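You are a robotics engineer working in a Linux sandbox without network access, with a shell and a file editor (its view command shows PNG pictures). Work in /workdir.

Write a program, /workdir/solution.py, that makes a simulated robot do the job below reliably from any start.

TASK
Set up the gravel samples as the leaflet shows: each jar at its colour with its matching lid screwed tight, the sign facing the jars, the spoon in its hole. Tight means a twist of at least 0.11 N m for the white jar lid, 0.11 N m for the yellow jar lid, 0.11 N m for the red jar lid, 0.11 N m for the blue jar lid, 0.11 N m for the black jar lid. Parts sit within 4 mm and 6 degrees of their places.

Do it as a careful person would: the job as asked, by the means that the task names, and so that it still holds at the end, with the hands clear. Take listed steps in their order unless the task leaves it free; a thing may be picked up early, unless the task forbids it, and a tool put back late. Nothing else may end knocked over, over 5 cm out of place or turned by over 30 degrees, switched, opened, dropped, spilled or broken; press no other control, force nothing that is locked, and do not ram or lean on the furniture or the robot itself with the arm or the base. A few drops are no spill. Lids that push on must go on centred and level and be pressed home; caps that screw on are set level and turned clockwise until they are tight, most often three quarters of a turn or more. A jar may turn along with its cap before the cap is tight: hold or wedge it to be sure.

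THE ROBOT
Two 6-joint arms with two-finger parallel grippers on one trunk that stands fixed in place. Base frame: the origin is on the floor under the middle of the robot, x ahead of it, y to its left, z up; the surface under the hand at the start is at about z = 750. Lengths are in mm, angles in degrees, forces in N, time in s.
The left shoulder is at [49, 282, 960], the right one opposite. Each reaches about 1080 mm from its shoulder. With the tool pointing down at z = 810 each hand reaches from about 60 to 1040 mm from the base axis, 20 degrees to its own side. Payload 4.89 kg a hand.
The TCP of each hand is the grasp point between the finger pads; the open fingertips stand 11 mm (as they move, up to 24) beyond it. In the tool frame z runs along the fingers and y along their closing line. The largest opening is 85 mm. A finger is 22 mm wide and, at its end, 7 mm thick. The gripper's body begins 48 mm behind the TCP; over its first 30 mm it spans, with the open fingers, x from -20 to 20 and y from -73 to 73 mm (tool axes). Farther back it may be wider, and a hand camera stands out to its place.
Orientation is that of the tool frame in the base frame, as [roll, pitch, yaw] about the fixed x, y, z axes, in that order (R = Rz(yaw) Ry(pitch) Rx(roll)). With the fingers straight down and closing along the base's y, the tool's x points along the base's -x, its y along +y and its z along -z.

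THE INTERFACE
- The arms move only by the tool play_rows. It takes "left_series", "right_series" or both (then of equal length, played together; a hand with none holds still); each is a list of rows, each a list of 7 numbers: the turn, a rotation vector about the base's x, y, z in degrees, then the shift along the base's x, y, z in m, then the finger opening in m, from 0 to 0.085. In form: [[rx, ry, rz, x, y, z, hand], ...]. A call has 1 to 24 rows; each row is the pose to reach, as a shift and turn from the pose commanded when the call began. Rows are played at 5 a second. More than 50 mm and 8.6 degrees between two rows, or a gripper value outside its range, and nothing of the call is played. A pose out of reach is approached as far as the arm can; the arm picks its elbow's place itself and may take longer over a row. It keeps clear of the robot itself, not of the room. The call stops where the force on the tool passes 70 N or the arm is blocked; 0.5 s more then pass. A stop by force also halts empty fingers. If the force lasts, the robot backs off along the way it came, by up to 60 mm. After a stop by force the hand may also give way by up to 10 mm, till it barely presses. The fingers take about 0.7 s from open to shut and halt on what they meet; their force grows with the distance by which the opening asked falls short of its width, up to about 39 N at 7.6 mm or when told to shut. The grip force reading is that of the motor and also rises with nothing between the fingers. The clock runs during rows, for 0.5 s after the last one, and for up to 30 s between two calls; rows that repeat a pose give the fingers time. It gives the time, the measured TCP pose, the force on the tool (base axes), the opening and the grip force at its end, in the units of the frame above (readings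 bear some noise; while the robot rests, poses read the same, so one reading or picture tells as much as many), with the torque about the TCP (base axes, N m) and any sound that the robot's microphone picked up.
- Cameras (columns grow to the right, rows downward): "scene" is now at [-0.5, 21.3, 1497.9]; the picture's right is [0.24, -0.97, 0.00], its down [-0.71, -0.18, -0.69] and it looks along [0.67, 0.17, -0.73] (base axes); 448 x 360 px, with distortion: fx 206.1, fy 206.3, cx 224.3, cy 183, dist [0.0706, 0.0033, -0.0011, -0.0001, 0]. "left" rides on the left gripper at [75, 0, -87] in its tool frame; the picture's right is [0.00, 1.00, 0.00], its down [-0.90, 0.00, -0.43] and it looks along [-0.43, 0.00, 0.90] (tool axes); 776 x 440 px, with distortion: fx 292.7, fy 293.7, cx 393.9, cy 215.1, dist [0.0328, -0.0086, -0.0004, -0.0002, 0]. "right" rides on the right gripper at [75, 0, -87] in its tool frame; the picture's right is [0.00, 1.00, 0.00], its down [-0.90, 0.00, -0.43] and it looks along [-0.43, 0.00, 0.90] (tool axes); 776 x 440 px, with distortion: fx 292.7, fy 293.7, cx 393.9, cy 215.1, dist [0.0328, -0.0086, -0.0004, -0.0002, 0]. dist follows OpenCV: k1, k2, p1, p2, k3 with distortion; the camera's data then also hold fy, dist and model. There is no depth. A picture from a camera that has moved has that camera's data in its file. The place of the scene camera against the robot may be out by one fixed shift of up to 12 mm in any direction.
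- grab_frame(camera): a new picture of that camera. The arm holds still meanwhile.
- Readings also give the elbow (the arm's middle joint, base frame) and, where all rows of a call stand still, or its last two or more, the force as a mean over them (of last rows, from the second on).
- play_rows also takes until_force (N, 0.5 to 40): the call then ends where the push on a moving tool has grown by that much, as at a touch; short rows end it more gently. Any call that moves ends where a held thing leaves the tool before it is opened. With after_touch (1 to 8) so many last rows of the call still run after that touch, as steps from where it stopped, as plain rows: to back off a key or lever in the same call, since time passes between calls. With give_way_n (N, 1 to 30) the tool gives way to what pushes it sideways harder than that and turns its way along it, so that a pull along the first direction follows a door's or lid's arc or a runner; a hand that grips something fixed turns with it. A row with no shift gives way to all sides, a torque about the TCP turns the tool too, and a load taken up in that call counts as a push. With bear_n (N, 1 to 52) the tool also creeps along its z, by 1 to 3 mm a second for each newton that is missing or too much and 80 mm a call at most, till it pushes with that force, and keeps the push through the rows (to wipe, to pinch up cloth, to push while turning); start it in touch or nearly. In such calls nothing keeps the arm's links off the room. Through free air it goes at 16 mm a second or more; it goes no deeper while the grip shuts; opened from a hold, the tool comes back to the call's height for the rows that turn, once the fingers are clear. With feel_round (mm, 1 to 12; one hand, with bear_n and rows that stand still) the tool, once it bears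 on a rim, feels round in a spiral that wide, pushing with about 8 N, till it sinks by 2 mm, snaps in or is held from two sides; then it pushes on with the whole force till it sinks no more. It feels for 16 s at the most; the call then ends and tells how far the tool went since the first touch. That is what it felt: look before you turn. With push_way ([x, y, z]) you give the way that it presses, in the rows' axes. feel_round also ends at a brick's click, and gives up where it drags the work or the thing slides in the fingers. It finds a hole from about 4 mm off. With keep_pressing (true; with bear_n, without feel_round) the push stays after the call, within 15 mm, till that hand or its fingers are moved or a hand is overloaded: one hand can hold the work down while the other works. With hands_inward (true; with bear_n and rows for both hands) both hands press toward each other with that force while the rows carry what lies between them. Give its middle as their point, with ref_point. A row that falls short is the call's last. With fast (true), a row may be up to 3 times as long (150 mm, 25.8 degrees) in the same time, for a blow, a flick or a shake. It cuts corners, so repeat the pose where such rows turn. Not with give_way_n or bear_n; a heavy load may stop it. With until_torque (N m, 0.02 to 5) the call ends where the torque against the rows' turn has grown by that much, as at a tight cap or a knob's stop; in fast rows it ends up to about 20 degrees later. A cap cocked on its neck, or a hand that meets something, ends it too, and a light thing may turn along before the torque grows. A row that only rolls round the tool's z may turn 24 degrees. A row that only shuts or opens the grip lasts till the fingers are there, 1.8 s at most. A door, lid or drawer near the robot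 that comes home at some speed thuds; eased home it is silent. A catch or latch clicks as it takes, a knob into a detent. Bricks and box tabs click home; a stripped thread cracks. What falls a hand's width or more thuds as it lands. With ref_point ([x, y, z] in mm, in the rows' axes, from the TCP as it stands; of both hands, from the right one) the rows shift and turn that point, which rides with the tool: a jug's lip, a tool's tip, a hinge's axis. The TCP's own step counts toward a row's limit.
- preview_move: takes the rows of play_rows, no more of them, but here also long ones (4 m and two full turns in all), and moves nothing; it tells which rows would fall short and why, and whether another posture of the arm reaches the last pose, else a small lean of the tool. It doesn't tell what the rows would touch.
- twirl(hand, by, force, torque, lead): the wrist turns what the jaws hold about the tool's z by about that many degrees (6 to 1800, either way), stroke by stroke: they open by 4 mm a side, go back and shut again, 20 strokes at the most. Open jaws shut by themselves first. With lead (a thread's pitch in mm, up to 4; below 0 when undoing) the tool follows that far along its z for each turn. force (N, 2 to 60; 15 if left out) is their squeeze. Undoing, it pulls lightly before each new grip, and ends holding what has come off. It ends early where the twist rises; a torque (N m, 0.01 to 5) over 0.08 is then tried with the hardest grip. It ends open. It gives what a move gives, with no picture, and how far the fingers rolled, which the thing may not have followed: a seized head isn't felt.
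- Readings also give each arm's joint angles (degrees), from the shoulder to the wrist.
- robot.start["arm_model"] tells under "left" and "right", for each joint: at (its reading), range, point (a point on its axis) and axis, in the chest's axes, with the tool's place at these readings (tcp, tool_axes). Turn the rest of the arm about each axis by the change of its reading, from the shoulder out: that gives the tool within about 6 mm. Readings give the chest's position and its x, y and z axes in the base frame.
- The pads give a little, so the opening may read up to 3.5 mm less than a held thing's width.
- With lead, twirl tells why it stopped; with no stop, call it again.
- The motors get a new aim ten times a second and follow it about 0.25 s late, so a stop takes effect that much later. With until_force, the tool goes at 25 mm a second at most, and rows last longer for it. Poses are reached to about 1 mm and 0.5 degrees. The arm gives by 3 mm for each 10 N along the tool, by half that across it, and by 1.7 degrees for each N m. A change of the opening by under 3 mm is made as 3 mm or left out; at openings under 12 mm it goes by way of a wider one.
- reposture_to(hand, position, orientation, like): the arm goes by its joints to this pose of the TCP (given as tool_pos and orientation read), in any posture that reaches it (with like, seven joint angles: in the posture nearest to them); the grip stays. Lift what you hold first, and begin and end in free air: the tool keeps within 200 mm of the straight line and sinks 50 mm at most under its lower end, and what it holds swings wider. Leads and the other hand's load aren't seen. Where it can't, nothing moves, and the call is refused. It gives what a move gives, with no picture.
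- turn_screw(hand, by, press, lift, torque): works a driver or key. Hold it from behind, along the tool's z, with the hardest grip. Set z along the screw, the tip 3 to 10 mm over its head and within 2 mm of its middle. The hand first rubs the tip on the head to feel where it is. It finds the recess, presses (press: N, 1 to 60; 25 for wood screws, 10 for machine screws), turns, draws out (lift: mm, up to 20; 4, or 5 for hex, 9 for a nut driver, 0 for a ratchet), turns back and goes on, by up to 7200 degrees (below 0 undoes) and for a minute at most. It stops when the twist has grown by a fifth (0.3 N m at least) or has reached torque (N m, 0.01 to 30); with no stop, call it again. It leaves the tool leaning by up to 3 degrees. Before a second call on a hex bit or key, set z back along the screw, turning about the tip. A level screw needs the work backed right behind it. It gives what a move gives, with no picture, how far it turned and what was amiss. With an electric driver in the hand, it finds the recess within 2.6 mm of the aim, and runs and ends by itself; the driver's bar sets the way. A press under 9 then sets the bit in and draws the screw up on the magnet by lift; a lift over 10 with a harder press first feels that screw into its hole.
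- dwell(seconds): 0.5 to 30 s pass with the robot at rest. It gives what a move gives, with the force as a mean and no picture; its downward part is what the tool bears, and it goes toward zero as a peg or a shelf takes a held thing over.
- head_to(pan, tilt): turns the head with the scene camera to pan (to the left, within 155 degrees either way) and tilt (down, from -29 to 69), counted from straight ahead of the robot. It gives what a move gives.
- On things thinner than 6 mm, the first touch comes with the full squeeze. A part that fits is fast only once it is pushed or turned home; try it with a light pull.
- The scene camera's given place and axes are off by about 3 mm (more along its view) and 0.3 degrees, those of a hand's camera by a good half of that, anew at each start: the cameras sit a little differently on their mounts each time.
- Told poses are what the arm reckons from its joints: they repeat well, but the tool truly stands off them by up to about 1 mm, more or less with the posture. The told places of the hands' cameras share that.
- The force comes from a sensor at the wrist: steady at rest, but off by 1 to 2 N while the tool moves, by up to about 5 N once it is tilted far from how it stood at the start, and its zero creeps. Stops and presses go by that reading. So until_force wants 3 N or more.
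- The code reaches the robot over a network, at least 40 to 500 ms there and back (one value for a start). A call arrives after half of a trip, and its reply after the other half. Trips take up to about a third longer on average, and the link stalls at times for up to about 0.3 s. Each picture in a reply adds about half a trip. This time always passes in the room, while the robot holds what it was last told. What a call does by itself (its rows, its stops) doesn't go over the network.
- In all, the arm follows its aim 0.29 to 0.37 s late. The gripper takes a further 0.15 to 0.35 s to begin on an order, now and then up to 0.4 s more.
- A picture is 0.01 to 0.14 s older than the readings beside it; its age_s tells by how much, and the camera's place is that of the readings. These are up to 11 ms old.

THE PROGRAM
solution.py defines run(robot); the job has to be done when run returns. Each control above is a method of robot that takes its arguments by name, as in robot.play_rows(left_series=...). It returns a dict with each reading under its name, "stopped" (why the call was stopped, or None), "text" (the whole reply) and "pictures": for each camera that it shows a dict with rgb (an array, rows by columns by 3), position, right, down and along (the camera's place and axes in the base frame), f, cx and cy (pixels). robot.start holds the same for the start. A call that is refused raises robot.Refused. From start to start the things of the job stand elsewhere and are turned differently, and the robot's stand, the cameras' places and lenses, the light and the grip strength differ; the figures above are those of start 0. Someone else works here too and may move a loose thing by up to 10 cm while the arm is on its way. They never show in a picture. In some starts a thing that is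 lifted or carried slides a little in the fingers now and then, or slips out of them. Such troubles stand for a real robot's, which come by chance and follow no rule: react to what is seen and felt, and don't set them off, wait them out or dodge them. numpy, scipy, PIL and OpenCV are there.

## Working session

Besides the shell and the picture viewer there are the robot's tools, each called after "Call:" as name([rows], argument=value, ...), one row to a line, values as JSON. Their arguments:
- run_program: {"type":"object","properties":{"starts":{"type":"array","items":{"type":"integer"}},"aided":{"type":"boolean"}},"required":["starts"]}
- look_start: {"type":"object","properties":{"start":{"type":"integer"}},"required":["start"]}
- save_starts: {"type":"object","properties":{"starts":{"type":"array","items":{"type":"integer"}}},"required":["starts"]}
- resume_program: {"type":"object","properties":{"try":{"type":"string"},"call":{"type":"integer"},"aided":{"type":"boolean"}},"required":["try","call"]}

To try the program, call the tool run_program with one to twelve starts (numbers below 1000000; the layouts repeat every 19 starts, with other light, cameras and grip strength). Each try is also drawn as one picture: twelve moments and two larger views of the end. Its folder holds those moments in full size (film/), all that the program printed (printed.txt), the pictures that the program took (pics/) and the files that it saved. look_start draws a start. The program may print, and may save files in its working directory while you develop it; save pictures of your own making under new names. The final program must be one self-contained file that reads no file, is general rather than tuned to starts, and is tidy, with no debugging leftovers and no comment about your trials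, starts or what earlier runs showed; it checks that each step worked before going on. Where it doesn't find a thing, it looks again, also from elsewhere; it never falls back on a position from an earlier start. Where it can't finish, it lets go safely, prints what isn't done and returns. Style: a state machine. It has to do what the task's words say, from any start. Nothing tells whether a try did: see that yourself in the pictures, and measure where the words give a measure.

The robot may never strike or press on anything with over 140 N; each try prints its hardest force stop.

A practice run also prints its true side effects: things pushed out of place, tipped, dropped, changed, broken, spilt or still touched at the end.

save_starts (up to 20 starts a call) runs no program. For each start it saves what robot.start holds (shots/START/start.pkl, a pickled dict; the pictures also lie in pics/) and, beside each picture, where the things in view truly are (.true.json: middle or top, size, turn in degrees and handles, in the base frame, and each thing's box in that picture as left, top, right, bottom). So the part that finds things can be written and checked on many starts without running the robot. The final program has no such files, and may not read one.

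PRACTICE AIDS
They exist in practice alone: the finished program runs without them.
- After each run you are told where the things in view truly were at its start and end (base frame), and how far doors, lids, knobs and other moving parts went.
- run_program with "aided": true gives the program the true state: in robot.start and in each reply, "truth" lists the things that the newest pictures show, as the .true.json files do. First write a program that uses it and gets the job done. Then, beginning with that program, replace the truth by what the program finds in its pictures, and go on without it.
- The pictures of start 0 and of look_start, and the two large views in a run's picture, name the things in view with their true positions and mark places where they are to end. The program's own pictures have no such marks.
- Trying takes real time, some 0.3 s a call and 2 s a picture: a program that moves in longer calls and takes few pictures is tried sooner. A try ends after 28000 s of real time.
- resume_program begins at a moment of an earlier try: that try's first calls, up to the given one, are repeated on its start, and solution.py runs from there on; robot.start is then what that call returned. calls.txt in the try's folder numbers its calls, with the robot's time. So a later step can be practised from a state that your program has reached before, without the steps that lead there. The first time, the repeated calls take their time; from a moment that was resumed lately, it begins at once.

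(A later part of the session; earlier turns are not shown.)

Call:
run_program(starts=[1,2,3,4,5,6,7,8,10,11,12,13], aided=true)

```text
start 1: the program ran to its end; ended at 472 s after 236 calls; force stops 0; side effects: none; picture: runs/042_start1/film.png
truly, at the start (base frame, mm): wooden sample stand middle [849.0, -47.0, 764.0], turned 94.0 degrees; white gravel jar middle [878.0, 159.0, 789.0], turned -89.0 degrees; yellow gravel jar middle [752.0, 293.0, 789.0], turned -89.0 degrees; red gravel jar middle [815.0, 226.0, 789.0], turned -89.0 degrees; blue gravel jar middle [754.0, 157.0, 789.0], turned -89.0 degrees; black gravel jar middle [876.0, 295.0, 789.0], turned -89.0 degrees; gravel sign middle [888.0, -302.0, 816.0], turned -93.0 degrees; green sample spoon middle [875.0, -404.0, 806.0], turned -93.0 degrees; white jar lid middle [737.0, -313.0, 761.0], turned -93.0 degrees; yellow jar lid middle [733.0, -381.0, 761.0], turned -93.0 degrees; red jar lid middle [803.0, -352.0, 761.0], turned -93.0 degrees; blue jar lid middle [808.0, -278.0, 761.0], turned -93.0 degrees; black jar lid middle [741.0, -246.0, 761.0], turned -93.0 degrees; jar tray middle [815.0, 226.0, 756.0], turned -89.0 degrees; lid tray middle [805.0, -318.0, 760.0], turned -93.0 degrees
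truly, at the end (base frame, mm): wooden sample stand middle [723.0, -60.0, 764.0], turned -90.0 degrees; white gravel jar middle [716.0, 36.0, 793.0], turned -89.0 degrees; yellow gravel jar middle [717.0, -12.0, 793.0], turned -90.0 degrees; red gravel jar middle [717.0, -60.0, 793.0], turned -82.0 degrees; blue gravel jar middle [718.0, -108.0, 793.0], turned -78.0 degrees; black gravel jar middle [717.0, -156.0, 793.0], turned -90.0 degrees; gravel sign middle [888.0, -302.0, 816.0], turned -93.0 degrees; green sample spoon middle [875.0, -404.0, 806.0], turned -93.0 degrees; white jar lid middle [737.0, -313.0, 761.0], turned -93.0 degrees; yellow jar lid middle [733.0, -381.0, 761.0], turned -93.0 degrees; red jar lid middle [803.0, -352.0, 761.0], turned -93.0 degrees; blue jar lid middle [808.0, -278.0, 761.0], turned -93.0 degrees; black jar lid middle [741.0, -246.0, 761.0], turned -93.0 degrees; lid tray middle [805.0, -318.0, 760.0], turned -93.0 degrees; jar tray middle [815.0, 226.0, 756.0], turned -89.0 degrees
truly, parts that move: on/off key slides from 0 (shut) to 2 (open) mm: -0 at the start, -0 to -0 on the way, -0 at the end; tare key slides from 0 (shut) to 2 (open) mm: -0 at the start, -0 to -0 on the way, -0 at the end; tape roll turns from 0 (shut) to 360 (open) degrees: 0 at the start, 0 to 0 on the way, 0 at the end; right near flap turns from 90 (shut) to 0 (open) degrees: 0.1 at the start, 0.1 to 0.1 on the way, 0.1 at the end
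Not done: white lid, yellow lid, red lid, blue lid, black lid, sign, spoon
t 471.6 calls 236 cpu 41

start 2: the program ran to its end; ended at 577 s after 242 calls; force stops 0; side effects: none; picture: runs/042_start2/film.png
truly, at the start (base frame, mm): wooden sample stand middle [781.0, -3.0, 764.0], turned 180.0 degrees; white gravel jar middle [839.0, 151.0, 789.0], turned -94.0 degrees; yellow gravel jar middle [723.0, 295.0, 789.0], turned -94.0 degrees; red gravel jar middle [781.0, 223.0, 789.0], turned -94.0 degrees; blue gravel jar middle [715.0, 159.0, 789.0], turned -94.0 degrees; black gravel jar middle [847.0, 287.0, 789.0], turned -94.0 degrees; gravel sign middle [833.0, -277.0, 816.0], turned -89.0 degrees; green sample spoon middle [829.0, -379.0, 806.0], turned -89.0 degrees; white jar lid middle [684.0, -301.0, 761.0], turned -89.0 degrees; yellow jar lid middle [686.0, -369.0, 761.0], turned -89.0 degrees; red jar lid middle [753.0, -334.0, 761.0], turned -89.0 degrees; blue jar lid middle [751.0, -259.0, 761.0], turned -89.0 degrees; black jar lid middle [683.0, -233.0, 761.0], turned -89.0 degrees; lid tray middle [752.0, -299.0, 760.0], turned -89.0 degrees; tare key middle [944.0, -415.0, 777.0], slid to -0.0 (shut 0.0, open 2.0); jar tray middle [781.0, 223.0, 756.0], turned -94.0 degrees
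truly, at the end (base frame, mm): wooden sample stand middle [670.0, -48.0, 764.0], turned -90.0 degrees; white gravel jar middle [664.0, 48.0, 793.0], turned -89.0 degrees; yellow gravel jar middle [663.0, 0.0, 793.0], turned -90.0 degrees; red gravel jar middle [664.0, -48.0, 793.0], turned -90.0 degrees; blue gravel jar middle [664.0, -96.0, 793.0], turned -90.0 degrees; black gravel jar middle [663.0, -145.0, 793.0], turned -90.0 degrees; gravel sign middle [833.0, -277.0, 816.0], turned -89.0 degrees; green sample spoon middle [829.0, -379.0, 806.0], turned -89.0 degrees; white jar lid middle [684.0, -301.0, 761.0], turned -89.0 degrees; yellow jar lid middle [686.0, -369.0, 761.0], turned -89.0 degrees; red jar lid middle [753.0, -334.0, 761.0], turned -89.0 degrees; blue jar lid middle [751.0, -259.0, 761.0], turned -89.0 degrees; black jar lid middle [683.0, -233.0, 761.0], turned -89.0 degrees; lid tray middle [752.0, -299.0, 760.0], turned -89.0 degrees; jar tray middle [781.0, 223.0, 756.0], turned -94.0 degrees
truly, parts that move: tare key slides from 0 (shut) to 2 (open) mm: -0 at the start, -0 to -0 on the way, -0 at the end; on/off key slides from 0 (shut) to 2 (open) mm: -0 at the start, -0 to -0 on the way, -0 at the end; tape roll turns from 0 (shut) to 360 (open) degrees: 0 at the start, 0 to 0 on the way, 0 at the end
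arrange (stand): it has moved
Not done: white lid, yellow lid, red lid, blue lid, black lid, sign, spoon
t 577.2 calls 242 cpu 47

start 3: the program ran to its end; ended at 490 s after 230 calls; force stops 0; side effects: none; picture: runs/042_start3/film.png
truly, at the start (base frame, mm): wooden sample stand middle [895.0, -13.0, 764.0], turned 111.0 degrees; white gravel jar middle [882.0, 202.0, 789.0], turned -90.0 degrees; yellow gravel jar middle [758.0, 338.0, 789.0], turned -90.0 degrees; red gravel jar middle [820.0, 270.0, 789.0], turned -90.0 degrees; blue gravel jar middle [758.0, 202.0, 789.0], turned -90.0 degrees; black gravel jar middle [882.0, 338.0, 789.0], turned -90.0 degrees; gravel sign middle [889.0, -260.0, 816.0], turned -93.0 degrees; green sample spoon middle [877.0, -362.0, 806.0], turned -93.0 degrees; white jar lid middle [738.0, -273.0, 761.0], turned -93.0 degrees; yellow jar lid middle [735.0, -340.0, 761.0], turned -93.0 degrees; red jar lid middle [805.0, -311.0, 761.0], turned -93.0 degrees; blue jar lid middle [808.0, -236.0, 761.0], turned -93.0 degrees; black jar lid middle [742.0, -205.0, 761.0], turned -93.0 degrees; jar tray middle [820.0, 270.0, 756.0], turned -90.0 degrees; lid tray middle [806.0, -276.0, 760.0], turned -93.0 degrees
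truly, at the end (base frame, mm): wooden sample stand middle [722.0, -21.0, 764.0], turned -90.0 degrees; white gravel jar middle [717.0, 75.0, 793.0], turned -81.0 degrees; yellow gravel jar middle [717.0, 27.0, 793.0], turned -90.0 degrees; red gravel jar middle [717.0, -22.0, 793.0], turned -90.0 degrees; blue gravel jar middle [716.0, -69.0, 793.0], turned -90.0 degrees; black gravel jar middle [717.0, -116.0, 793.0], turned -90.0 degrees; gravel sign middle [889.0, -260.0, 816.0], turned -93.0 degrees; green sample spoon middle [877.0, -362.0, 806.0], turned -93.0 degrees; white jar lid middle [738.0, -273.0, 761.0], turned -93.0 degrees; yellow jar lid middle [735.0, -340.0, 761.0], turned -93.0 degrees; red jar lid middle [805.0, -311.0, 761.0], turned -93.0 degrees; blue jar lid middle [808.0, -236.0, 761.0], turned -93.0 degrees; black jar lid middle [742.0, -205.0, 761.0], turned -93.0 degrees; lid tray middle [806.0, -276.0, 760.0], turned -93.0 degrees; jar tray middle [820.0, 270.0, 756.0], turned -90.0 degrees
truly, parts that move: on/off key slides from 0 (shut) to 2 (open) mm: -0 at the start, -0 to -0 on the way, -0 at the end; tare key slides from 0 (shut) to 2 (open) mm: -0 at the start, -0 to -0 on the way, -0 at the end; tape roll turns from 0 (shut) to 360 (open) degrees: 0 at the start, 0 to 0 on the way, 0 at the end; right near flap turns from 90 (shut) to 0 (open) degrees: 0.1 at the start, 0.1 to 0.1 on the way, 0.1 at the end
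Not done: white lid, yellow lid, red lid, blue lid, black lid, sign, spoon
t 489.9 calls 230 cpu 31

start 4: the program ran to its end; ended at 398 s after 195 calls; force stops 0; side effects: none; picture: runs/042_start4/film.png
truly, at the start (base frame, mm): wooden sample stand middle [887.0, 109.0, 764.0], turned 120.0 degrees; white gravel jar middle [969.0, 341.0, 789.0], turned -95.0 degrees; yellow gravel jar middle [857.0, 487.0, 789.0], turned -95.0 degrees; red gravel jar middle [913.0, 414.0, 789.0], turned -95.0 degrees; blue gravel jar middle [845.0, 352.0, 789.0], turned -95.0 degrees; black gravel jar middle [981.0, 476.0, 789.0], turned -95.0 degrees; gravel sign middle [946.0, -135.0, 816.0], turned -89.0 degrees; green sample spoon middle [941.0, -238.0, 806.0], turned -89.0 degrees; white jar lid middle [797.0, -157.0, 761.0], turned -89.0 degrees; yellow jar lid middle [798.0, -225.0, 761.0], turned -89.0 degrees; red jar lid middle [866.0, -191.0, 761.0], turned -89.0 degrees; blue jar lid middle [865.0, -116.0, 761.0], turned -89.0 degrees; black jar lid middle [796.0, -89.0, 761.0], turned -89.0 degrees; lid tray middle [865.0, -156.0, 760.0], turned -89.0 degrees; jar tray middle [913.0, 414.0, 756.0], turned -95.0 degrees
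truly, at the end (base frame, mm): wooden sample stand middle [771.0, 97.0, 764.0], turned -89.0 degrees; white gravel jar middle [765.0, 192.0, 793.0], turned -146.0 degrees; yellow gravel jar middle [943.0, 441.0, 773.0], turned 22.0 degrees; red gravel jar middle [766.0, 97.0, 793.0], turned -86.0 degrees; blue gravel jar middle [766.0, 48.0, 793.0], turned -89.0 degrees; black gravel jar middle [767.0, 0.0, 793.0], turned -169.0 degrees; gravel sign middle [946.0, -135.0, 816.0], turned -89.0 degrees; green sample spoon middle [941.0, -238.0, 806.0], turned -89.0 degrees; white jar lid middle [797.0, -157.0, 761.0], turned -89.0 degrees; yellow jar lid middle [798.0, -225.0, 761.0], turned -89.0 degrees; red jar lid middle [866.0, -191.0, 761.0], turned -89.0 degrees; blue jar lid middle [865.0, -116.0, 761.0], turned -89.0 degrees; black jar lid middle [796.0, -89.0, 761.0], turned -89.0 degrees; jar tray middle [913.0, 414.0, 756.0], turned -95.0 degrees
truly, parts that move: on/off key slides from 0 (shut) to 2 (open) mm: -0 at the start, -0 to -0 on the way, -0 at the end; tare key slides from 0 (shut) to 2 (open) mm: -0 at the start, -0 to -0 on the way, -0 at the end; right near flap turns from 90 (shut) to 0 (open) degrees: 0.1 at the start, 0.1 to 0.1 on the way, 0.1 at the end
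choose (yellow jar): the left hand falls short of its aim
recover (yellow jar): the left hand falls short of its aim
recover (yellow jar): the left hand falls short of its aim
rescue (yellow jar): the left hand falls short of its aim
hunt (yellow jar): the left hand falls short of its aim
hunt (yellow jar): too many tries
Not done: yellow jar, white lid, yellow lid, red lid, blue lid, black lid, sign, spoon
t 398.1 calls 195 cpu 28

start 5: the program ran to its end; ended at 555 s after 230 calls; force stops 0; side effects: none; picture: runs/042_start5/film.png
truly, at the start (base frame, mm): wooden sample stand middle [782.0, -16.0, 764.0], turned 153.0 degrees; white gravel jar middle [815.0, 192.0, 789.0], turned -90.0 degrees; yellow gravel jar middle [692.0, 328.0, 789.0], turned -90.0 degrees; red gravel jar middle [754.0, 260.0, 789.0], turned -90.0 degrees; blue gravel jar middle [691.0, 192.0, 789.0], turned -90.0 degrees; black gravel jar middle [816.0, 328.0, 789.0], turned -90.0 degrees; gravel sign middle [846.0, -267.0, 816.0], turned -90.0 degrees; green sample spoon middle [839.0, -369.0, 806.0], turned -90.0 degrees; white jar lid middle [696.0, -286.0, 761.0], turned -90.0 degrees; yellow jar lid middle [696.0, -354.0, 761.0], turned -90.0 degrees; red jar lid middle [764.0, -321.0, 761.0], turned -90.0 degrees; blue jar lid middle [764.0, -246.0, 761.0], turned -90.0 degrees; black jar lid middle [697.0, -218.0, 761.0], turned -90.0 degrees; lid tray middle [764.0, -286.0, 760.0], turned -90.0 degrees; jar tray middle [754.0, 260.0, 756.0], turned -90.0 degrees; tare key middle [944.0, -415.0, 777.0], slid to -0.0 (shut 0.0, open 2.0)
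truly, at the end (base frame, mm): wooden sample stand middle [669.0, -36.0, 764.0], turned -90.0 degrees; white gravel jar middle [663.0, 61.0, 793.0], turned -90.0 degrees; yellow gravel jar middle [664.0, 12.0, 793.0], turned -78.0 degrees; red gravel jar middle [664.0, -36.0, 793.0], turned -90.0 degrees; blue gravel jar middle [664.0, -83.0, 793.0], turned -90.0 degrees; black gravel jar middle [664.0, -132.0, 793.0], turned -90.0 degrees; gravel sign middle [846.0, -267.0, 816.0], turned -90.0 degrees; green sample spoon middle [839.0, -369.0, 806.0], turned -90.0 degrees; white jar lid middle [696.0, -286.0, 761.0], turned -90.0 degrees; yellow jar lid middle [696.0, -354.0, 761.0], turned -90.0 degrees; red jar lid middle [764.0, -321.0, 761.0], turned -90.0 degrees; blue jar lid middle [764.0, -246.0, 761.0], turned -90.0 degrees; black jar lid middle [697.0, -218.0, 761.0], turned -90.0 degrees; lid tray middle [764.0, -286.0, 760.0], turned -90.0 degrees; jar tray middle [754.0, 260.0, 756.0], turned -90.0 degrees
truly, parts that move: tare key slides from 0 (shut) to 2 (open) mm: -0 at the start, -0 to -0 on the way, -0 at the end; on/off key slides from 0 (shut) to 2 (open) mm: -0 at the start, -0 to -0 on the way, -0 at the end; tape roll turns from 0 (shut) to 360 (open) degrees: 0 at the start, 0 to 0 on the way, 0 at the end
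Not done: white lid, yellow lid, red lid, blue lid, black lid, sign, spoon
t 554.4 calls 230 cpu 37

start 6: the program ran to its end; ended at 555 s after 228 calls; force stops 0; side effects: none; picture: runs/042_start6/film.png
truly, at the start (base frame, mm): wooden sample stand middle [800.0, -27.0, 764.0], turned -137.0 degrees; white gravel jar middle [838.0, 177.0, 789.0], turned -97.0 degrees; yellow gravel jar middle [731.0, 327.0, 789.0], turned -97.0 degrees; red gravel jar middle [784.0, 252.0, 789.0], turned -97.0 degrees; blue gravel jar middle [714.0, 192.0, 789.0], turned -97.0 degrees; black gravel jar middle [854.0, 312.0, 789.0], turned -97.0 degrees; gravel sign middle [851.0, -250.0, 816.0], turned -90.0 degrees; green sample spoon middle [845.0, -352.0, 806.0], turned -90.0 degrees; white jar lid middle [702.0, -270.0, 761.0], turned -90.0 degrees; yellow jar lid middle [702.0, -338.0, 761.0], turned -90.0 degrees; red jar lid middle [770.0, -305.0, 761.0], turned -90.0 degrees; blue jar lid middle [770.0, -230.0, 761.0], turned -90.0 degrees; black jar lid middle [702.0, -202.0, 761.0], turned -90.0 degrees; lid tray middle [770.0, -270.0, 760.0], turned -90.0 degrees; jar tray middle [784.0, 252.0, 756.0], turned -97.0 degrees; tare key middle [944.0, -415.0, 777.0], slid to -0.0 (shut 0.0, open 2.0)
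truly, at the end (base frame, mm): wooden sample stand middle [800.0, -27.0, 764.0], turned -137.0 degrees; white gravel jar middle [865.0, 43.0, 793.0], turned -136.0 degrees; yellow gravel jar middle [831.0, 10.0, 793.0], turned -137.0 degrees; red gravel jar middle [796.0, -23.0, 793.0], turned -139.0 degrees; blue gravel jar middle [761.0, -56.0, 793.0], turned -137.0 degrees; black gravel jar middle [726.0, -89.0, 793.0], turned -125.0 degrees; gravel sign middle [851.0, -250.0, 816.0], turned -90.0 degrees; green sample spoon middle [845.0, -352.0, 806.0], turned -90.0 degrees; white jar lid middle [702.0, -270.0, 761.0], turned -90.0 degrees; yellow jar lid middle [702.0, -338.0, 761.0], turned -90.0 degrees; red jar lid middle [770.0, -305.0, 761.0], turned -90.0 degrees; blue jar lid middle [770.0, -230.0, 761.0], turned -90.0 degrees; black jar lid middle [702.0, -202.0, 761.0], turned -90.0 degrees; lid tray middle [770.0, -270.0, 760.0], turned -90.0 degrees; jar tray middle [784.0, 252.0, 756.0], turned -97.0 degrees
truly, parts that move: tare key slides from 0 (shut) to 2 (open) mm: -0 at the start, -0 to -0 on the way, -0 at the end; on/off key slides from 0 (shut) to 2 (open) mm: -0 at the start, -0 to -0 on the way, -0 at the end; tape roll turns from 0 (shut) to 360 (open) degrees: 0 at the start, 0 to 0 on the way, 0 at the end
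Not done: white lid, yellow lid, red lid, blue lid, black lid, sign, spoon
t 554.9 calls 228 cpu 39

start 7: the program ran to its end; ended at 459 s after 217 calls; force stops 0; side effects: none; picture: runs/042_start7/film.png
truly, at the start (base frame, mm): wooden sample stand middle [776.0, 114.0, 764.0], turned 29.0 degrees; white gravel jar middle [834.0, 319.0, 789.0], turned -101.0 degrees; yellow gravel jar middle [737.0, 476.0, 789.0], turned -101.0 degrees; red gravel jar middle [786.0, 398.0, 789.0], turned -101.0 degrees; blue gravel jar middle [712.0, 342.0, 789.0], turned -101.0 degrees; black gravel jar middle [859.0, 453.0, 789.0], turned -101.0 degrees; gravel sign middle [851.0, -100.0, 816.0], turned -90.0 degrees; green sample spoon middle [845.0, -202.0, 806.0], turned -90.0 degrees; white jar lid middle [702.0, -120.0, 761.0], turned -90.0 degrees; yellow jar lid middle [702.0, -188.0, 761.0], turned -90.0 degrees; red jar lid middle [770.0, -155.0, 761.0], turned -90.0 degrees; blue jar lid middle [770.0, -80.0, 761.0], turned -90.0 degrees; black jar lid middle [702.0, -52.0, 761.0], turned -90.0 degrees; jar tray middle [786.0, 398.0, 756.0], turned -101.0 degrees; lid tray middle [770.0, -120.0, 760.0], turned -90.0 degrees; gravel sample leaflet middle [1060.0, 255.0, 883.0], turned -90.0 degrees
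truly, at the end (base frame, mm): wooden sample stand middle [670.0, 130.0, 764.0], turned -92.0 degrees; white gravel jar middle [665.0, 225.0, 793.0], turned 77.0 degrees; yellow gravel jar middle [665.0, 178.0, 793.0], turned -92.0 degrees; red gravel jar middle [664.0, 129.0, 793.0], turned -90.0 degrees; blue gravel jar middle [663.0, 81.0, 793.0], turned -91.0 degrees; black gravel jar middle [661.0, 34.0, 793.0], turned -92.0 degrees; gravel sign middle [851.0, -100.0, 816.0], turned -90.0 degrees; green sample spoon middle [845.0, -202.0, 806.0], turned -90.0 degrees; white jar lid middle [702.0, -120.0, 761.0], turned -90.0 degrees; yellow jar lid middle [702.0, -188.0, 761.0], turned -90.0 degrees; red jar lid middle [770.0, -155.0, 761.0], turned -90.0 degrees; blue jar lid middle [770.0, -80.0, 761.0], turned -90.0 degrees; black jar lid middle [702.0, -52.0, 761.0], turned -90.0 degrees; jar tray middle [786.0, 398.0, 756.0], turned -101.0 degrees
truly, parts that move: on/off key slides from 0 (shut) to 2 (open) mm: -0 at the start, -0 to -0 on the way, -0 at the end; tare key slides from 0 (shut) to 2 (open) mm: -0 at the start, -0 to -0 on the way, -0 at the end; right near flap turns from 90 (shut) to 0 (open) degrees: 0.1 at the start, 0.1 to 0.1 on the way, 0.1 at the end
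choose (white jar): the left hand was stopped: stopped in row 12 (left hand): the held thing left the tool; the commanded pose is now the measured one
Not done: white lid, yellow lid, red lid, blue lid, black lid, sign, spoon
t 458.6 calls 217 cpu 33

start 8: the program ran to its end; ended at 592 s after 238 calls; force stops 0; side effects: none; picture: runs/042_start8/film.png
truly, at the start (base frame, mm): wooden sample stand middle [788.0, 151.0, 764.0], turned -68.0 degrees; white gravel jar middle [832.0, 350.0, 789.0], turned -88.0 degrees; yellow gravel jar middle [704.0, 483.0, 789.0], turned -88.0 degrees; red gravel jar middle [768.0, 417.0, 789.0], turned -88.0 degrees; blue gravel jar middle [708.0, 347.0, 789.0], turned -88.0 degrees; black gravel jar middle [828.0, 486.0, 789.0], turned -88.0 degrees; gravel sign middle [844.0, -103.0, 816.0], turned -92.0 degrees; green sample spoon middle [834.0, -205.0, 806.0], turned -92.0 degrees; white jar lid middle [694.0, -117.0, 761.0], turned -92.0 degrees; yellow jar lid middle [691.0, -185.0, 761.0], turned -92.0 degrees; red jar lid middle [760.0, -155.0, 761.0], turned -92.0 degrees; blue jar lid middle [763.0, -80.0, 761.0], turned -92.0 degrees; black jar lid middle [696.0, -49.0, 761.0], turned -92.0 degrees; lid tray middle [762.0, -120.0, 760.0], turned -92.0 degrees; tare key middle [944.0, -265.0, 777.0], slid to -0.0 (shut 0.0, open 2.0); on/off key middle [953.0, -237.0, 777.0], slid to -0.0 (shut 0.0, open 2.0)
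truly, at the end (base frame, mm): wooden sample stand middle [671.0, 136.0, 764.0], turned -90.0 degrees; white gravel jar middle [665.0, 232.0, 793.0], turned -91.0 degrees; yellow gravel jar middle [666.0, 184.0, 793.0], turned -91.0 degrees; red gravel jar middle [666.0, 135.0, 793.0], turned -125.0 degrees; blue gravel jar middle [665.0, 88.0, 793.0], turned -90.0 degrees; black gravel jar middle [665.0, 40.0, 793.0], turned -90.0 degrees; gravel sign middle [844.0, -103.0, 816.0], turned -92.0 degrees; green sample spoon middle [834.0, -205.0, 806.0], turned -92.0 degrees; white jar lid middle [694.0, -117.0, 761.0], turned -92.0 degrees; yellow jar lid middle [691.0, -185.0, 761.0], turned -92.0 degrees; red jar lid middle [760.0, -155.0, 761.0], turned -92.0 degrees; blue jar lid middle [763.0, -80.0, 761.0], turned -92.0 degrees; black jar lid middle [696.0, -49.0, 761.0], turned -92.0 degrees; jar tray middle [768.0, 416.0, 756.0], turned -88.0 degrees
truly, parts that move: tare key slides from 0 (shut) to 2 (open) mm: -0 at the start, -0 to -0 on the way, -0 at the end; on/off key slides from 0 (shut) to 2 (open) mm: -0 at the start, -0 to -0 on the way, -0 at the end; right near flap turns from 90 (shut) to 0 (open) degrees: 0.1 at the start, 0.1 to 0.1 on the way, 0.1 at the end
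Not done: white lid, yellow lid, red lid, blue lid, black lid, sign, spoon
t 591.3 calls 238 cpu 29

start 10: the program ran to its end; ended at 496 s after 233 calls; force stops 0; side effects: none; picture: runs/042_start10/film.png
truly, at the start (base frame, mm): wooden sample stand middle [833.0, 39.0, 764.0], turned 159.0 degrees; white gravel jar middle [928.0, 244.0, 789.0], turned -92.0 degrees; yellow gravel jar middle [808.0, 384.0, 789.0], turned -92.0 degrees; red gravel jar middle [868.0, 314.0, 789.0], turned -92.0 degrees; blue gravel jar middle [804.0, 248.0, 789.0], turned -92.0 degrees; black gravel jar middle [932.0, 380.0, 789.0], turned -92.0 degrees; gravel sign middle [895.0, -204.0, 816.0], turned -93.0 degrees; green sample spoon middle [884.0, -305.0, 806.0], turned -93.0 degrees; white jar lid middle [745.0, -216.0, 761.0], turned -93.0 degrees; yellow jar lid middle [742.0, -284.0, 761.0], turned -93.0 degrees; red jar lid middle [811.0, -255.0, 761.0], turned -93.0 degrees; blue jar lid middle [815.0, -180.0, 761.0], turned -93.0 degrees; black jar lid middle [749.0, -148.0, 761.0], turned -93.0 degrees; lid tray middle [813.0, -220.0, 760.0], turned -93.0 degrees
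truly, at the end (base frame, mm): wooden sample stand middle [721.0, 34.0, 764.0], turned -90.0 degrees; white gravel jar middle [714.0, 129.0, 793.0], turned -90.0 degrees; yellow gravel jar middle [715.0, 82.0, 793.0], turned -89.0 degrees; red gravel jar middle [715.0, 34.0, 793.0], turned -90.0 degrees; blue gravel jar middle [715.0, -15.0, 793.0], turned -101.0 degrees; black gravel jar middle [716.0, -62.0, 793.0], turned -89.0 degrees; gravel sign middle [895.0, -204.0, 816.0], turned -93.0 degrees; green sample spoon middle [884.0, -305.0, 806.0], turned -93.0 degrees; white jar lid middle [745.0, -216.0, 761.0], turned -93.0 degrees; yellow jar lid middle [742.0, -284.0, 761.0], turned -93.0 degrees; red jar lid middle [811.0, -255.0, 761.0], turned -93.0 degrees; blue jar lid middle [815.0, -180.0, 761.0], turned -93.0 degrees; black jar lid middle [749.0, -148.0, 761.0], turned -93.0 degrees; lid tray middle [813.0, -220.0, 760.0], turned -93.0 degrees; jar tray middle [868.0, 314.0, 756.0], turned -92.0 degrees
truly, parts that move: on/off key slides from 0 (shut) to 2 (open) mm: -0 at the start, -0 to -0 on the way, -0 at the end; tare key slides from 0 (shut) to 2 (open) mm: -0 at the start, -0 to -0 on the way, -0 at the end; tape roll turns from 0 (shut) to 360 (open) degrees: 0 at the start, 0 to 0 on the way, 0 at the end
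Not done: white lid, yellow lid, red lid, blue lid, black lid, sign, spoon
t 496.2 calls 233 cpu 33

start 11: the program ran to its end; ended at 810 s after 325 calls; force stops 0; side effects: none; picture: runs/042_start11/film.png
truly, at the start (base frame, mm): wooden sample stand middle [849.0, 40.0, 764.0], turned -2.0 degrees; white gravel jar middle [902.0, 233.0, 789.0], turned -83.0 degrees; yellow gravel jar middle [763.0, 353.0, 789.0], turned -83.0 degrees; red gravel jar middle [832.0, 293.0, 789.0], turned -83.0 degrees; blue gravel jar middle [779.0, 218.0, 789.0], turned -83.0 degrees; black gravel jar middle [886.0, 368.0, 789.0], turned -83.0 degrees; gravel sign middle [889.0, -158.0, 816.0], turned -91.0 degrees; green sample spoon middle [880.0, -260.0, 806.0], turned -91.0 degrees; white jar lid middle [739.0, -175.0, 761.0], turned -91.0 degrees; yellow jar lid middle [738.0, -243.0, 761.0], turned -91.0 degrees; red jar lid middle [806.0, -211.0, 761.0], turned -91.0 degrees; blue jar lid middle [808.0, -136.0, 761.0], turned -91.0 degrees; black jar lid middle [740.0, -107.0, 761.0], turned -91.0 degrees; lid tray middle [807.0, -176.0, 760.0], turned -91.0 degrees; jar tray middle [832.0, 293.0, 756.0], turned -83.0 degrees
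truly, at the end (base frame, mm): wooden sample stand middle [773.0, 49.0, 764.0], turned -138.0 degrees; white gravel jar middle [842.0, 117.0, 793.0], turned 113.0 degrees; yellow gravel jar middle [805.0, 86.0, 793.0], turned -138.0 degrees; red gravel jar middle [769.0, 53.0, 793.0], turned -173.0 degrees; blue gravel jar middle [732.0, 22.0, 793.0], turned 66.0 degrees; black gravel jar middle [698.0, -10.0, 793.0], turned -138.0 degrees; gravel sign middle [888.0, -159.0, 816.0], turned -90.0 degrees; green sample spoon middle [881.0, -260.0, 806.0], turned -90.0 degrees; white jar lid middle [738.0, -177.0, 761.0], turned -91.0 degrees; yellow jar lid middle [738.0, -245.0, 761.0], turned -91.0 degrees; red jar lid middle [806.0, -213.0, 761.0], turned -91.0 degrees; blue jar lid middle [807.0, -138.0, 761.0], turned -91.0 degrees; black jar lid middle [739.0, -109.0, 761.0], turned -91.0 degrees; jar tray middle [832.0, 293.0, 756.0], turned -83.0 degrees; lid tray middle [806.0, -178.0, 760.0], turned -90.0 degrees
truly, parts that move: on/off key slides from 0 (shut) to 2 (open) mm: -0 at the start, -0 to -0 on the way, -0 at the end; tare key slides from 0 (shut) to 2 (open) mm: -0 at the start, -0 to -0 on the way, -0 at the end; right near flap turns from 90 (shut) to 0 (open) degrees: 0.1 at the start, 0.1 to 0.1 on the way, 0.1 at the end; tape roll turns from 0 (shut) to 360 (open) degrees: 0 at the start, 0 to 0 on the way, 0 at the end
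arrange (stand): the left hand was stopped: stopped in row 6 (left hand): the held thing left the tool; the commanded pose is now the measured one
carry (yellow jar): the left hand was stopped: stopped in row 5 (left hand): the held thing left the tool; the commanded pose is now the measured one
carry (white jar): the left hand was stopped: stopped in row 5 (left hand): the held thing left the tool; the commanded pose is now the measured one
Not done: white lid, yellow lid, red lid, blue lid, black lid, sign, spoon
t 809.6 calls 325 cpu 70

start 12: the program ran to its end; ended at 516 s after 240 calls; force stops 0; side effects: none; picture: runs/042_start12/film.png
truly, at the start (base frame, mm): wooden sample stand middle [799.0, 6.0, 764.0], turned -25.0 degrees; white gravel jar middle [836.0, 167.0, 789.0], turned -88.0 degrees; yellow gravel jar middle [707.0, 299.0, 789.0], turned -88.0 degrees; red gravel jar middle [771.0, 233.0, 789.0], turned -88.0 degrees; blue gravel jar middle [712.0, 163.0, 789.0], turned -88.0 degrees; black gravel jar middle [831.0, 303.0, 789.0], turned -88.0 degrees; gravel sign middle [831.0, -262.0, 816.0], turned -88.0 degrees; green sample spoon middle [829.0, -364.0, 806.0], turned -88.0 degrees; white jar lid middle [682.0, -288.0, 761.0], turned -88.0 degrees; yellow jar lid middle [685.0, -356.0, 761.0], turned -88.0 degrees; red jar lid middle [752.0, -320.0, 761.0], turned -88.0 degrees; blue jar lid middle [749.0, -246.0, 761.0], turned -88.0 degrees; black jar lid middle [679.0, -220.0, 761.0], turned -88.0 degrees; lid tray middle [750.0, -286.0, 760.0], turned -88.0 degrees; jar tray middle [771.0, 233.0, 756.0], turned -88.0 degrees
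truly, at the end (base frame, mm): wooden sample stand middle [669.0, -37.0, 764.0], turned -90.0 degrees; white gravel jar middle [663.0, 59.0, 793.0], turned -100.0 degrees; yellow gravel jar middle [663.0, 11.0, 793.0], turned -91.0 degrees; red gravel jar middle [664.0, -37.0, 793.0], turned -86.0 degrees; blue gravel jar middle [662.0, -85.0, 793.0], turned -78.0 degrees; black gravel jar middle [662.0, -133.0, 793.0], turned -90.0 degrees; gravel sign middle [831.0, -262.0, 816.0], turned -88.0 degrees; green sample spoon middle [829.0, -364.0, 806.0], turned -88.0 degrees; white jar lid middle [682.0, -288.0, 761.0], turned -88.0 degrees; yellow jar lid middle [685.0, -356.0, 761.0], turned -88.0 degrees; red jar lid middle [752.0, -320.0, 761.0], turned -88.0 degrees; blue jar lid middle [749.0, -246.0, 761.0], turned -88.0 degrees; black jar lid middle [679.0, -220.0, 761.0], turned -88.0 degrees; lid tray middle [750.0, -286.0, 760.0], turned -88.0 degrees; jar tray middle [772.0, 233.0, 756.0], turned -88.0 degrees
truly, parts that move: on/off key slides from 0 (shut) to 2 (open) mm: -0 at the start, -0 to -0 on the way, -0 at the end; tare key slides from 0 (shut) to 2 (open) mm: -0 at the start, -0 to -0 on the way, -0 at the end; tape roll turns from 0 (shut) to 360 (open) degrees: 0 at the start, 0 to 0 on the way, 0 at the end
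Not done: white lid, yellow lid, red lid, blue lid, black lid, sign, spoon
t 515.8 calls 240 cpu 43

start 13: the program ran to its end; ended at 598 s after 265 calls; force stops 0; side effects: none; picture: runs/042_start13/film.png
truly, at the start (base frame, mm): wooden sample stand middle [842.0, 118.0, 764.0], turned 149.0 degrees; white gravel jar middle [877.0, 297.0, 789.0], turned -93.0 degrees; yellow gravel jar middle [762.0, 440.0, 789.0], turned -93.0 degrees; red gravel jar middle [819.0, 369.0, 789.0], turned -93.0 degrees; blue gravel jar middle [753.0, 305.0, 789.0], turned -93.0 degrees; black gravel jar middle [885.0, 433.0, 789.0], turned -93.0 degrees; gravel sign middle [895.0, -120.0, 816.0], turned -92.0 degrees; green sample spoon middle [884.0, -221.0, 806.0], turned -92.0 degrees; white jar lid middle [745.0, -133.0, 761.0], turned -92.0 degrees; yellow jar lid middle [742.0, -201.0, 761.0], turned -92.0 degrees; red jar lid middle [811.0, -171.0, 761.0], turned -92.0 degrees; blue jar lid middle [814.0, -96.0, 761.0], turned -92.0 degrees; black jar lid middle [748.0, -66.0, 761.0], turned -92.0 degrees; jar tray middle [819.0, 369.0, 756.0], turned -93.0 degrees; lid tray middle [813.0, -136.0, 760.0], turned -92.0 degrees; tare key middle [994.0, -315.0, 777.0], slid to -0.0 (shut 0.0, open 2.0)
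truly, at the end (base frame, mm): wooden sample stand middle [721.0, 119.0, 764.0], turned -90.0 degrees; white gravel jar middle [714.0, 215.0, 793.0], turned -90.0 degrees; yellow gravel jar middle [715.0, 166.0, 793.0], turned -90.0 degrees; red gravel jar middle [715.0, 119.0, 793.0], turned -89.0 degrees; blue gravel jar middle [715.0, 70.0, 793.0], turned -90.0 degrees; black gravel jar middle [714.0, 22.0, 793.0], turned -69.0 degrees; gravel sign middle [895.0, -120.0, 816.0], turned -92.0 degrees; green sample spoon middle [884.0, -221.0, 806.0], turned -92.0 degrees; white jar lid middle [745.0, -133.0, 761.0], turned -92.0 degrees; yellow jar lid middle [742.0, -201.0, 761.0], turned -92.0 degrees; red jar lid middle [811.0, -171.0, 761.0], turned -92.0 degrees; blue jar lid middle [814.0, -96.0, 761.0], turned -92.0 degrees; black jar lid middle [748.0, -66.0, 761.0], turned -92.0 degrees; jar tray middle [819.0, 369.0, 756.0], turned -93.0 degrees
truly, parts that move: tare key slides from 0 (shut) to 2 (open) mm: -0 at the start, -0 to -0 on the way, -0 at the end; on/off key slides from 0 (shut) to 2 (open) mm: -0 at the start, -0 to -0 on the way, -0 at the end; tape roll turns from 0 (shut) to 360 (open) degrees: 0 at the start, 0 to 0 on the way, 0 at the end; right near flap turns from 90 (shut) to 0 (open) degrees: 0.1 at the start, 0.1 to 0.1 on the way, 0.1 at the end
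carry (black jar): the left hand was stopped: stopped in row 6 (left hand): the held thing left the tool; the commanded pose is now the measured one
Not done: white lid, yellow lid, red lid, blue lid, black lid, sign, spoon
t 597.6 calls 265 cpu 40
```

```bash
cd /workdir; grep -n -B4 '^!!' runs/042_start4/log.txt | cut -c1-250 | head -40; for r in runs/042_*; do echo "$r: $(awk '/^GO/{f=1} f&&/^== /{printf "%s ",$2}' $r/log.txt)"; done; echo lying; grep -h 'FIT .* jar 10 met' runs/042_*/log.txt | awk '$NF>45{print $2,$6}' | sort | awk '{a[$1]=a[$1]" "$2} END{for(k in a)print k,a[k]}'; echo standing;  grep -h 'FIT .* jar 10 met' runs/042_*/log.txt | awk '$NF<45{printf "%s ",$6}'
```

```text
276-  161 t333.5 l 3r [ 0.  0.  0.  0.  0.  0. 25.]  > [885.  157.4 784.4] [179.9 -10.3  97.7] F [0.8 0.  0.4] M [0.1, 0.11, 0.04] w 37.6 29.4 
277-  162 t334.9 l 4r [ 0.  0.  0.  0.  0. 25. 25.]  > [885.  157.4 809.2] [180.  -10.3  97.7] F [ 0.5  0.1 -1.6] M [-0.02, 0.09, 0.03] w 37.6 30.0 
278-  163 t337.6 l 22r [ -0.1  -0.2 132.4  50.  201.1 119.   25. ]  > [896.9 210.8 927.8] [179.6  -9.7 132.9] F [ 0.5 -0.4 -1.4] M [0.08, 0.1, 0.03] w 37.6 29.5 left hand out of reach, approached as far as the arm can: row 10 (row 10: joint 3 at its 
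279-  164 t338.7 l 14r [   0.1   -0.    62.3   23.5   94.6 -115.    25. ]  > [898.6 228.8 927.1] [179.5  -9.4 144.2] F [ 0.7 -0.3 -1.2] M [0.05, 0.1, 0.03] w 37.6 29.8 left hand out of reach, approached as far as the arm can: row 2 (row 2: joint 3 at
280:!!  Trouble the left hand falls short of its aim
281:!!  Trouble the left hand falls short of its aim
282-== recover yellow jar call 164 t338.7
283-  165 t341.8 r 12r [ -12.8   38.7  -34.9  -76.6 -453.8   -6.2   85. ]  > [ 540.  -419.4 1003. ] [-180.     0.1  179.9] F [0.4 0.7 0. ] M [-0.11, 0.05, -0.02] w 85.2 0.1 
284-  166 t342.9 l 22r [ -1.    0.2 148.3  59.9 224.3 -56.4  25. ]  > [901.5 247.9 926.1] [179.5  -9.1 156.2] F [ 0.8 -0.5 -1.7] M [0.08, 0.13, 0.02] w 37.6 29.8 left hand out of reach, approached as far as the arm can: row 2 (row 2: joint 3 at its e
285-  167 t344.2 l 3r [  0.    0.    0.    0.    0.  -57.5  25. ]  > [900.9 247.1 868.8] [179.5  -9.2 156.1] F [ 0.9  0.1 -1.7] M [0.0, 0.17, 0.04] w 37.6 29.4 
286:!!  Trouble the left hand falls short of its aim
287-== recover yellow jar call 167 t344.2
288-  168 t345.3 r 2r [ 0.   0.1  0.1 -0.1 -0.5  0.  85. ]  > [ 539.9 -419.8 1002.8] [-180.     0.1  180. ] F [0.5 0.6 0. ] M [-0.1, 0.05, -0.01] w 85.2 0.1 
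289-  169 t347.4 l 22r [ -1.2   0.3 136.4  57.6 206.   59.4  25. ]  > [908.  288.8 927.5] [ 179.8   -8.8 -177.7] F [ 0.7 -0.2 -1.3] M [0.05, 0.11, 0.0] w 37.6 29.8 left hand out of reach, approached as far as the arm can: row 7 (row 7: joint 3 at its
290-  170 t349.1 l 5r [   0.    0.    0.    0.    0. -115.   25.]  > [908.1 287.9 812.9] [ 179.8   -8.8 -177.3] F [ 0.8 -0.7 -1.5] M [0.1, 0.14, 0.0] w 37.6 30.0 
291:!!  Trouble the left hand falls short of its aim
--
311-  184 t378.7 l 13r [  0.4   0.3 -89.9  -7.8  -6.2  -0.2  85. ]  > [940.4 428.9 928.3] [179.7  -0.2  70. ] F [0.3 0.1 0.1] M [-0.01, 0.07, 0.04] w 85.2 0.0 
312-  185 look left
313-   FIT yellow jar 10 met 1.00 [943.8 438.9 772.9] d [-0.   2.1 -1. ] [ 3.9 -0.1 -0. ] err [ 0.8 -2.1 -0.1] tilt 90
314-  186 t382.4 l 16r [  61.     1.3   38.1   12.4  -12.2 -103.3   62. ]  > [857.6 417.5 909.6] [179.4 -59.8 112.2] F [ 0.4 -0.9 -4.9] M [0.63, 0.35, 0.1] w 62.4 0.1 left hand out of reach, approached as far as the arm can: row 12 (row 12: joint 3 a
315:!!  Trouble the left hand falls short of its aim
--
317-  187 t385.3 r 11r [ -17.2   37.4  -46.5  -80.7 -400.4  -29.2   85. ]  > [ 539.8 -420.4 1003.3] [-179.7    0.  -179.8] F [0.5 0.3 0.1] M [-0.04, 0.07, -0.02] w 85.2 0.0 
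318-  188 t386.9 l 4r [ 0.   0.   0.  -3.   0.   8.4 62. ]  > [854.1 417.9 917.7] [179.5 -59.8 112.1] F [ 0.3 -0.6 -5. ] M [0.61, 0.35, 0.1] w 62.4 0.0 
319-== hunt yellow jar call 188 t386.9
320-  189 t388.4 l 15r [-41.9 -67.5  61.9 -25.5 -13.4  83.4  85. ]  > [852.1 417.8 920.3] [179.  -57.  115.1] F [ 0.2 -1.  -4.9] M [0.61, 0.35, 0.08] w 85.2 0.0 left hand out of reach, approached as far as the arm can: row 1 (row 1: joint 3 at its en
321:!!  Trouble the left hand falls short of its aim
322-== recover yellow jar call 189 t388.4
323-  190 t389.4 r 2r [ 0.3  0.  -0.2  0.1  0.5 -0.3 85. ]  > [ 540.  -419.1 1002. ] [ 179.9   -0.1 -179.8] F [0.3 0.1 0.5] M [-0.02, 0.03, -0.01] w 85.2 0.1 
324-  191 t390.9 l 4r [ 0.  0.  0. -3.  0.  1. 85.]  > [849.2 417.2 921.3] [179.1 -57.  115.1] F [ 0.5 -0.7 -5. ] M [0.6, 0.36, 0.11] w 85.2 0.0 
325-== hunt yellow jar call 191 t390.9
326:!!  Trouble too many tries
runs/042_start1: hunt choose locate rescue shift rescue carry align insert release check choose finish 
runs/042_start10: hunt choose locate rescue shift rescue carry align insert release check choose finish 
runs/042_start11: hunt choose locate rescue shift rescue carry align insert release check choose locate rescue shift rescue carry align insert release check choose finish 
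runs/042_start12: hunt choose locate rescue shift rescue carry align insert release check choose finish 
runs/042_start13: hunt check hunt check hunt choose locate rescue shift rescue carry recover hunt choose locate rescue carry align insert release check choose finish 
runs/042_start2: hunt choose locate rescue shift rescue carry align insert release check choose finish 
runs/042_start3: hunt choose locate rescue shift rescue carry align insert release check choose finish 
runs/042_start4: 
runs/042_start5: hunt choose locate rescue shift rescue carry align insert release check choose finish 
runs/042_start6: hunt choose locate rescue shift rescue carry align insert release check choose finish 
runs/042_start7: 
runs/042_start8: hunt choose locate rescue shift rescue carry align insert release check choose finish 
lying
red  0.76 0.90 0.91 0.93 0.93 0.94 0.94 0.96
yellow  0.85 0.86 0.86 0.90 0.90 0.91 0.93 0.96 0.96 0.97 0.97 0.99 1.00
white  0.32 0.42 0.58 0.59 0.62 0.66 0.68 0.84 0.90 0.90 0.94 0.94 0.96 0.96 0.96 0.96 0.96 0.97 0.97 0.99 0.99
black  0.29 0.54 0.67 0.81 0.84 0.85 0.85 0.85 0.85 0.85 0.88 0.88 0.88 0.88 0.90 0.90 0.90 0.90 0.90 0.90 0.91 0.91 0.93 0.93 0.94 0.94 0.96 0.96
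blue  0.47 0.79 0.84 0.85 0.85 0.87 0.87 0.87 0.88 0.88 0.88 0.88 0.90 0.90 0.90 0.90 0.90 0.90 0.90 0.91 0.91 0.93 0.93 0.93 0.93 0.93 0.93 0.93 0.94 0.94 0.96 0.96
standing
0.29 0.27 0.40 0.26 0.37 0.42 0.32 0.37 0.31 0.33 0.36 0.36 0.37 0.36 0.36 0.31 0.42 0.28 0.34 
```

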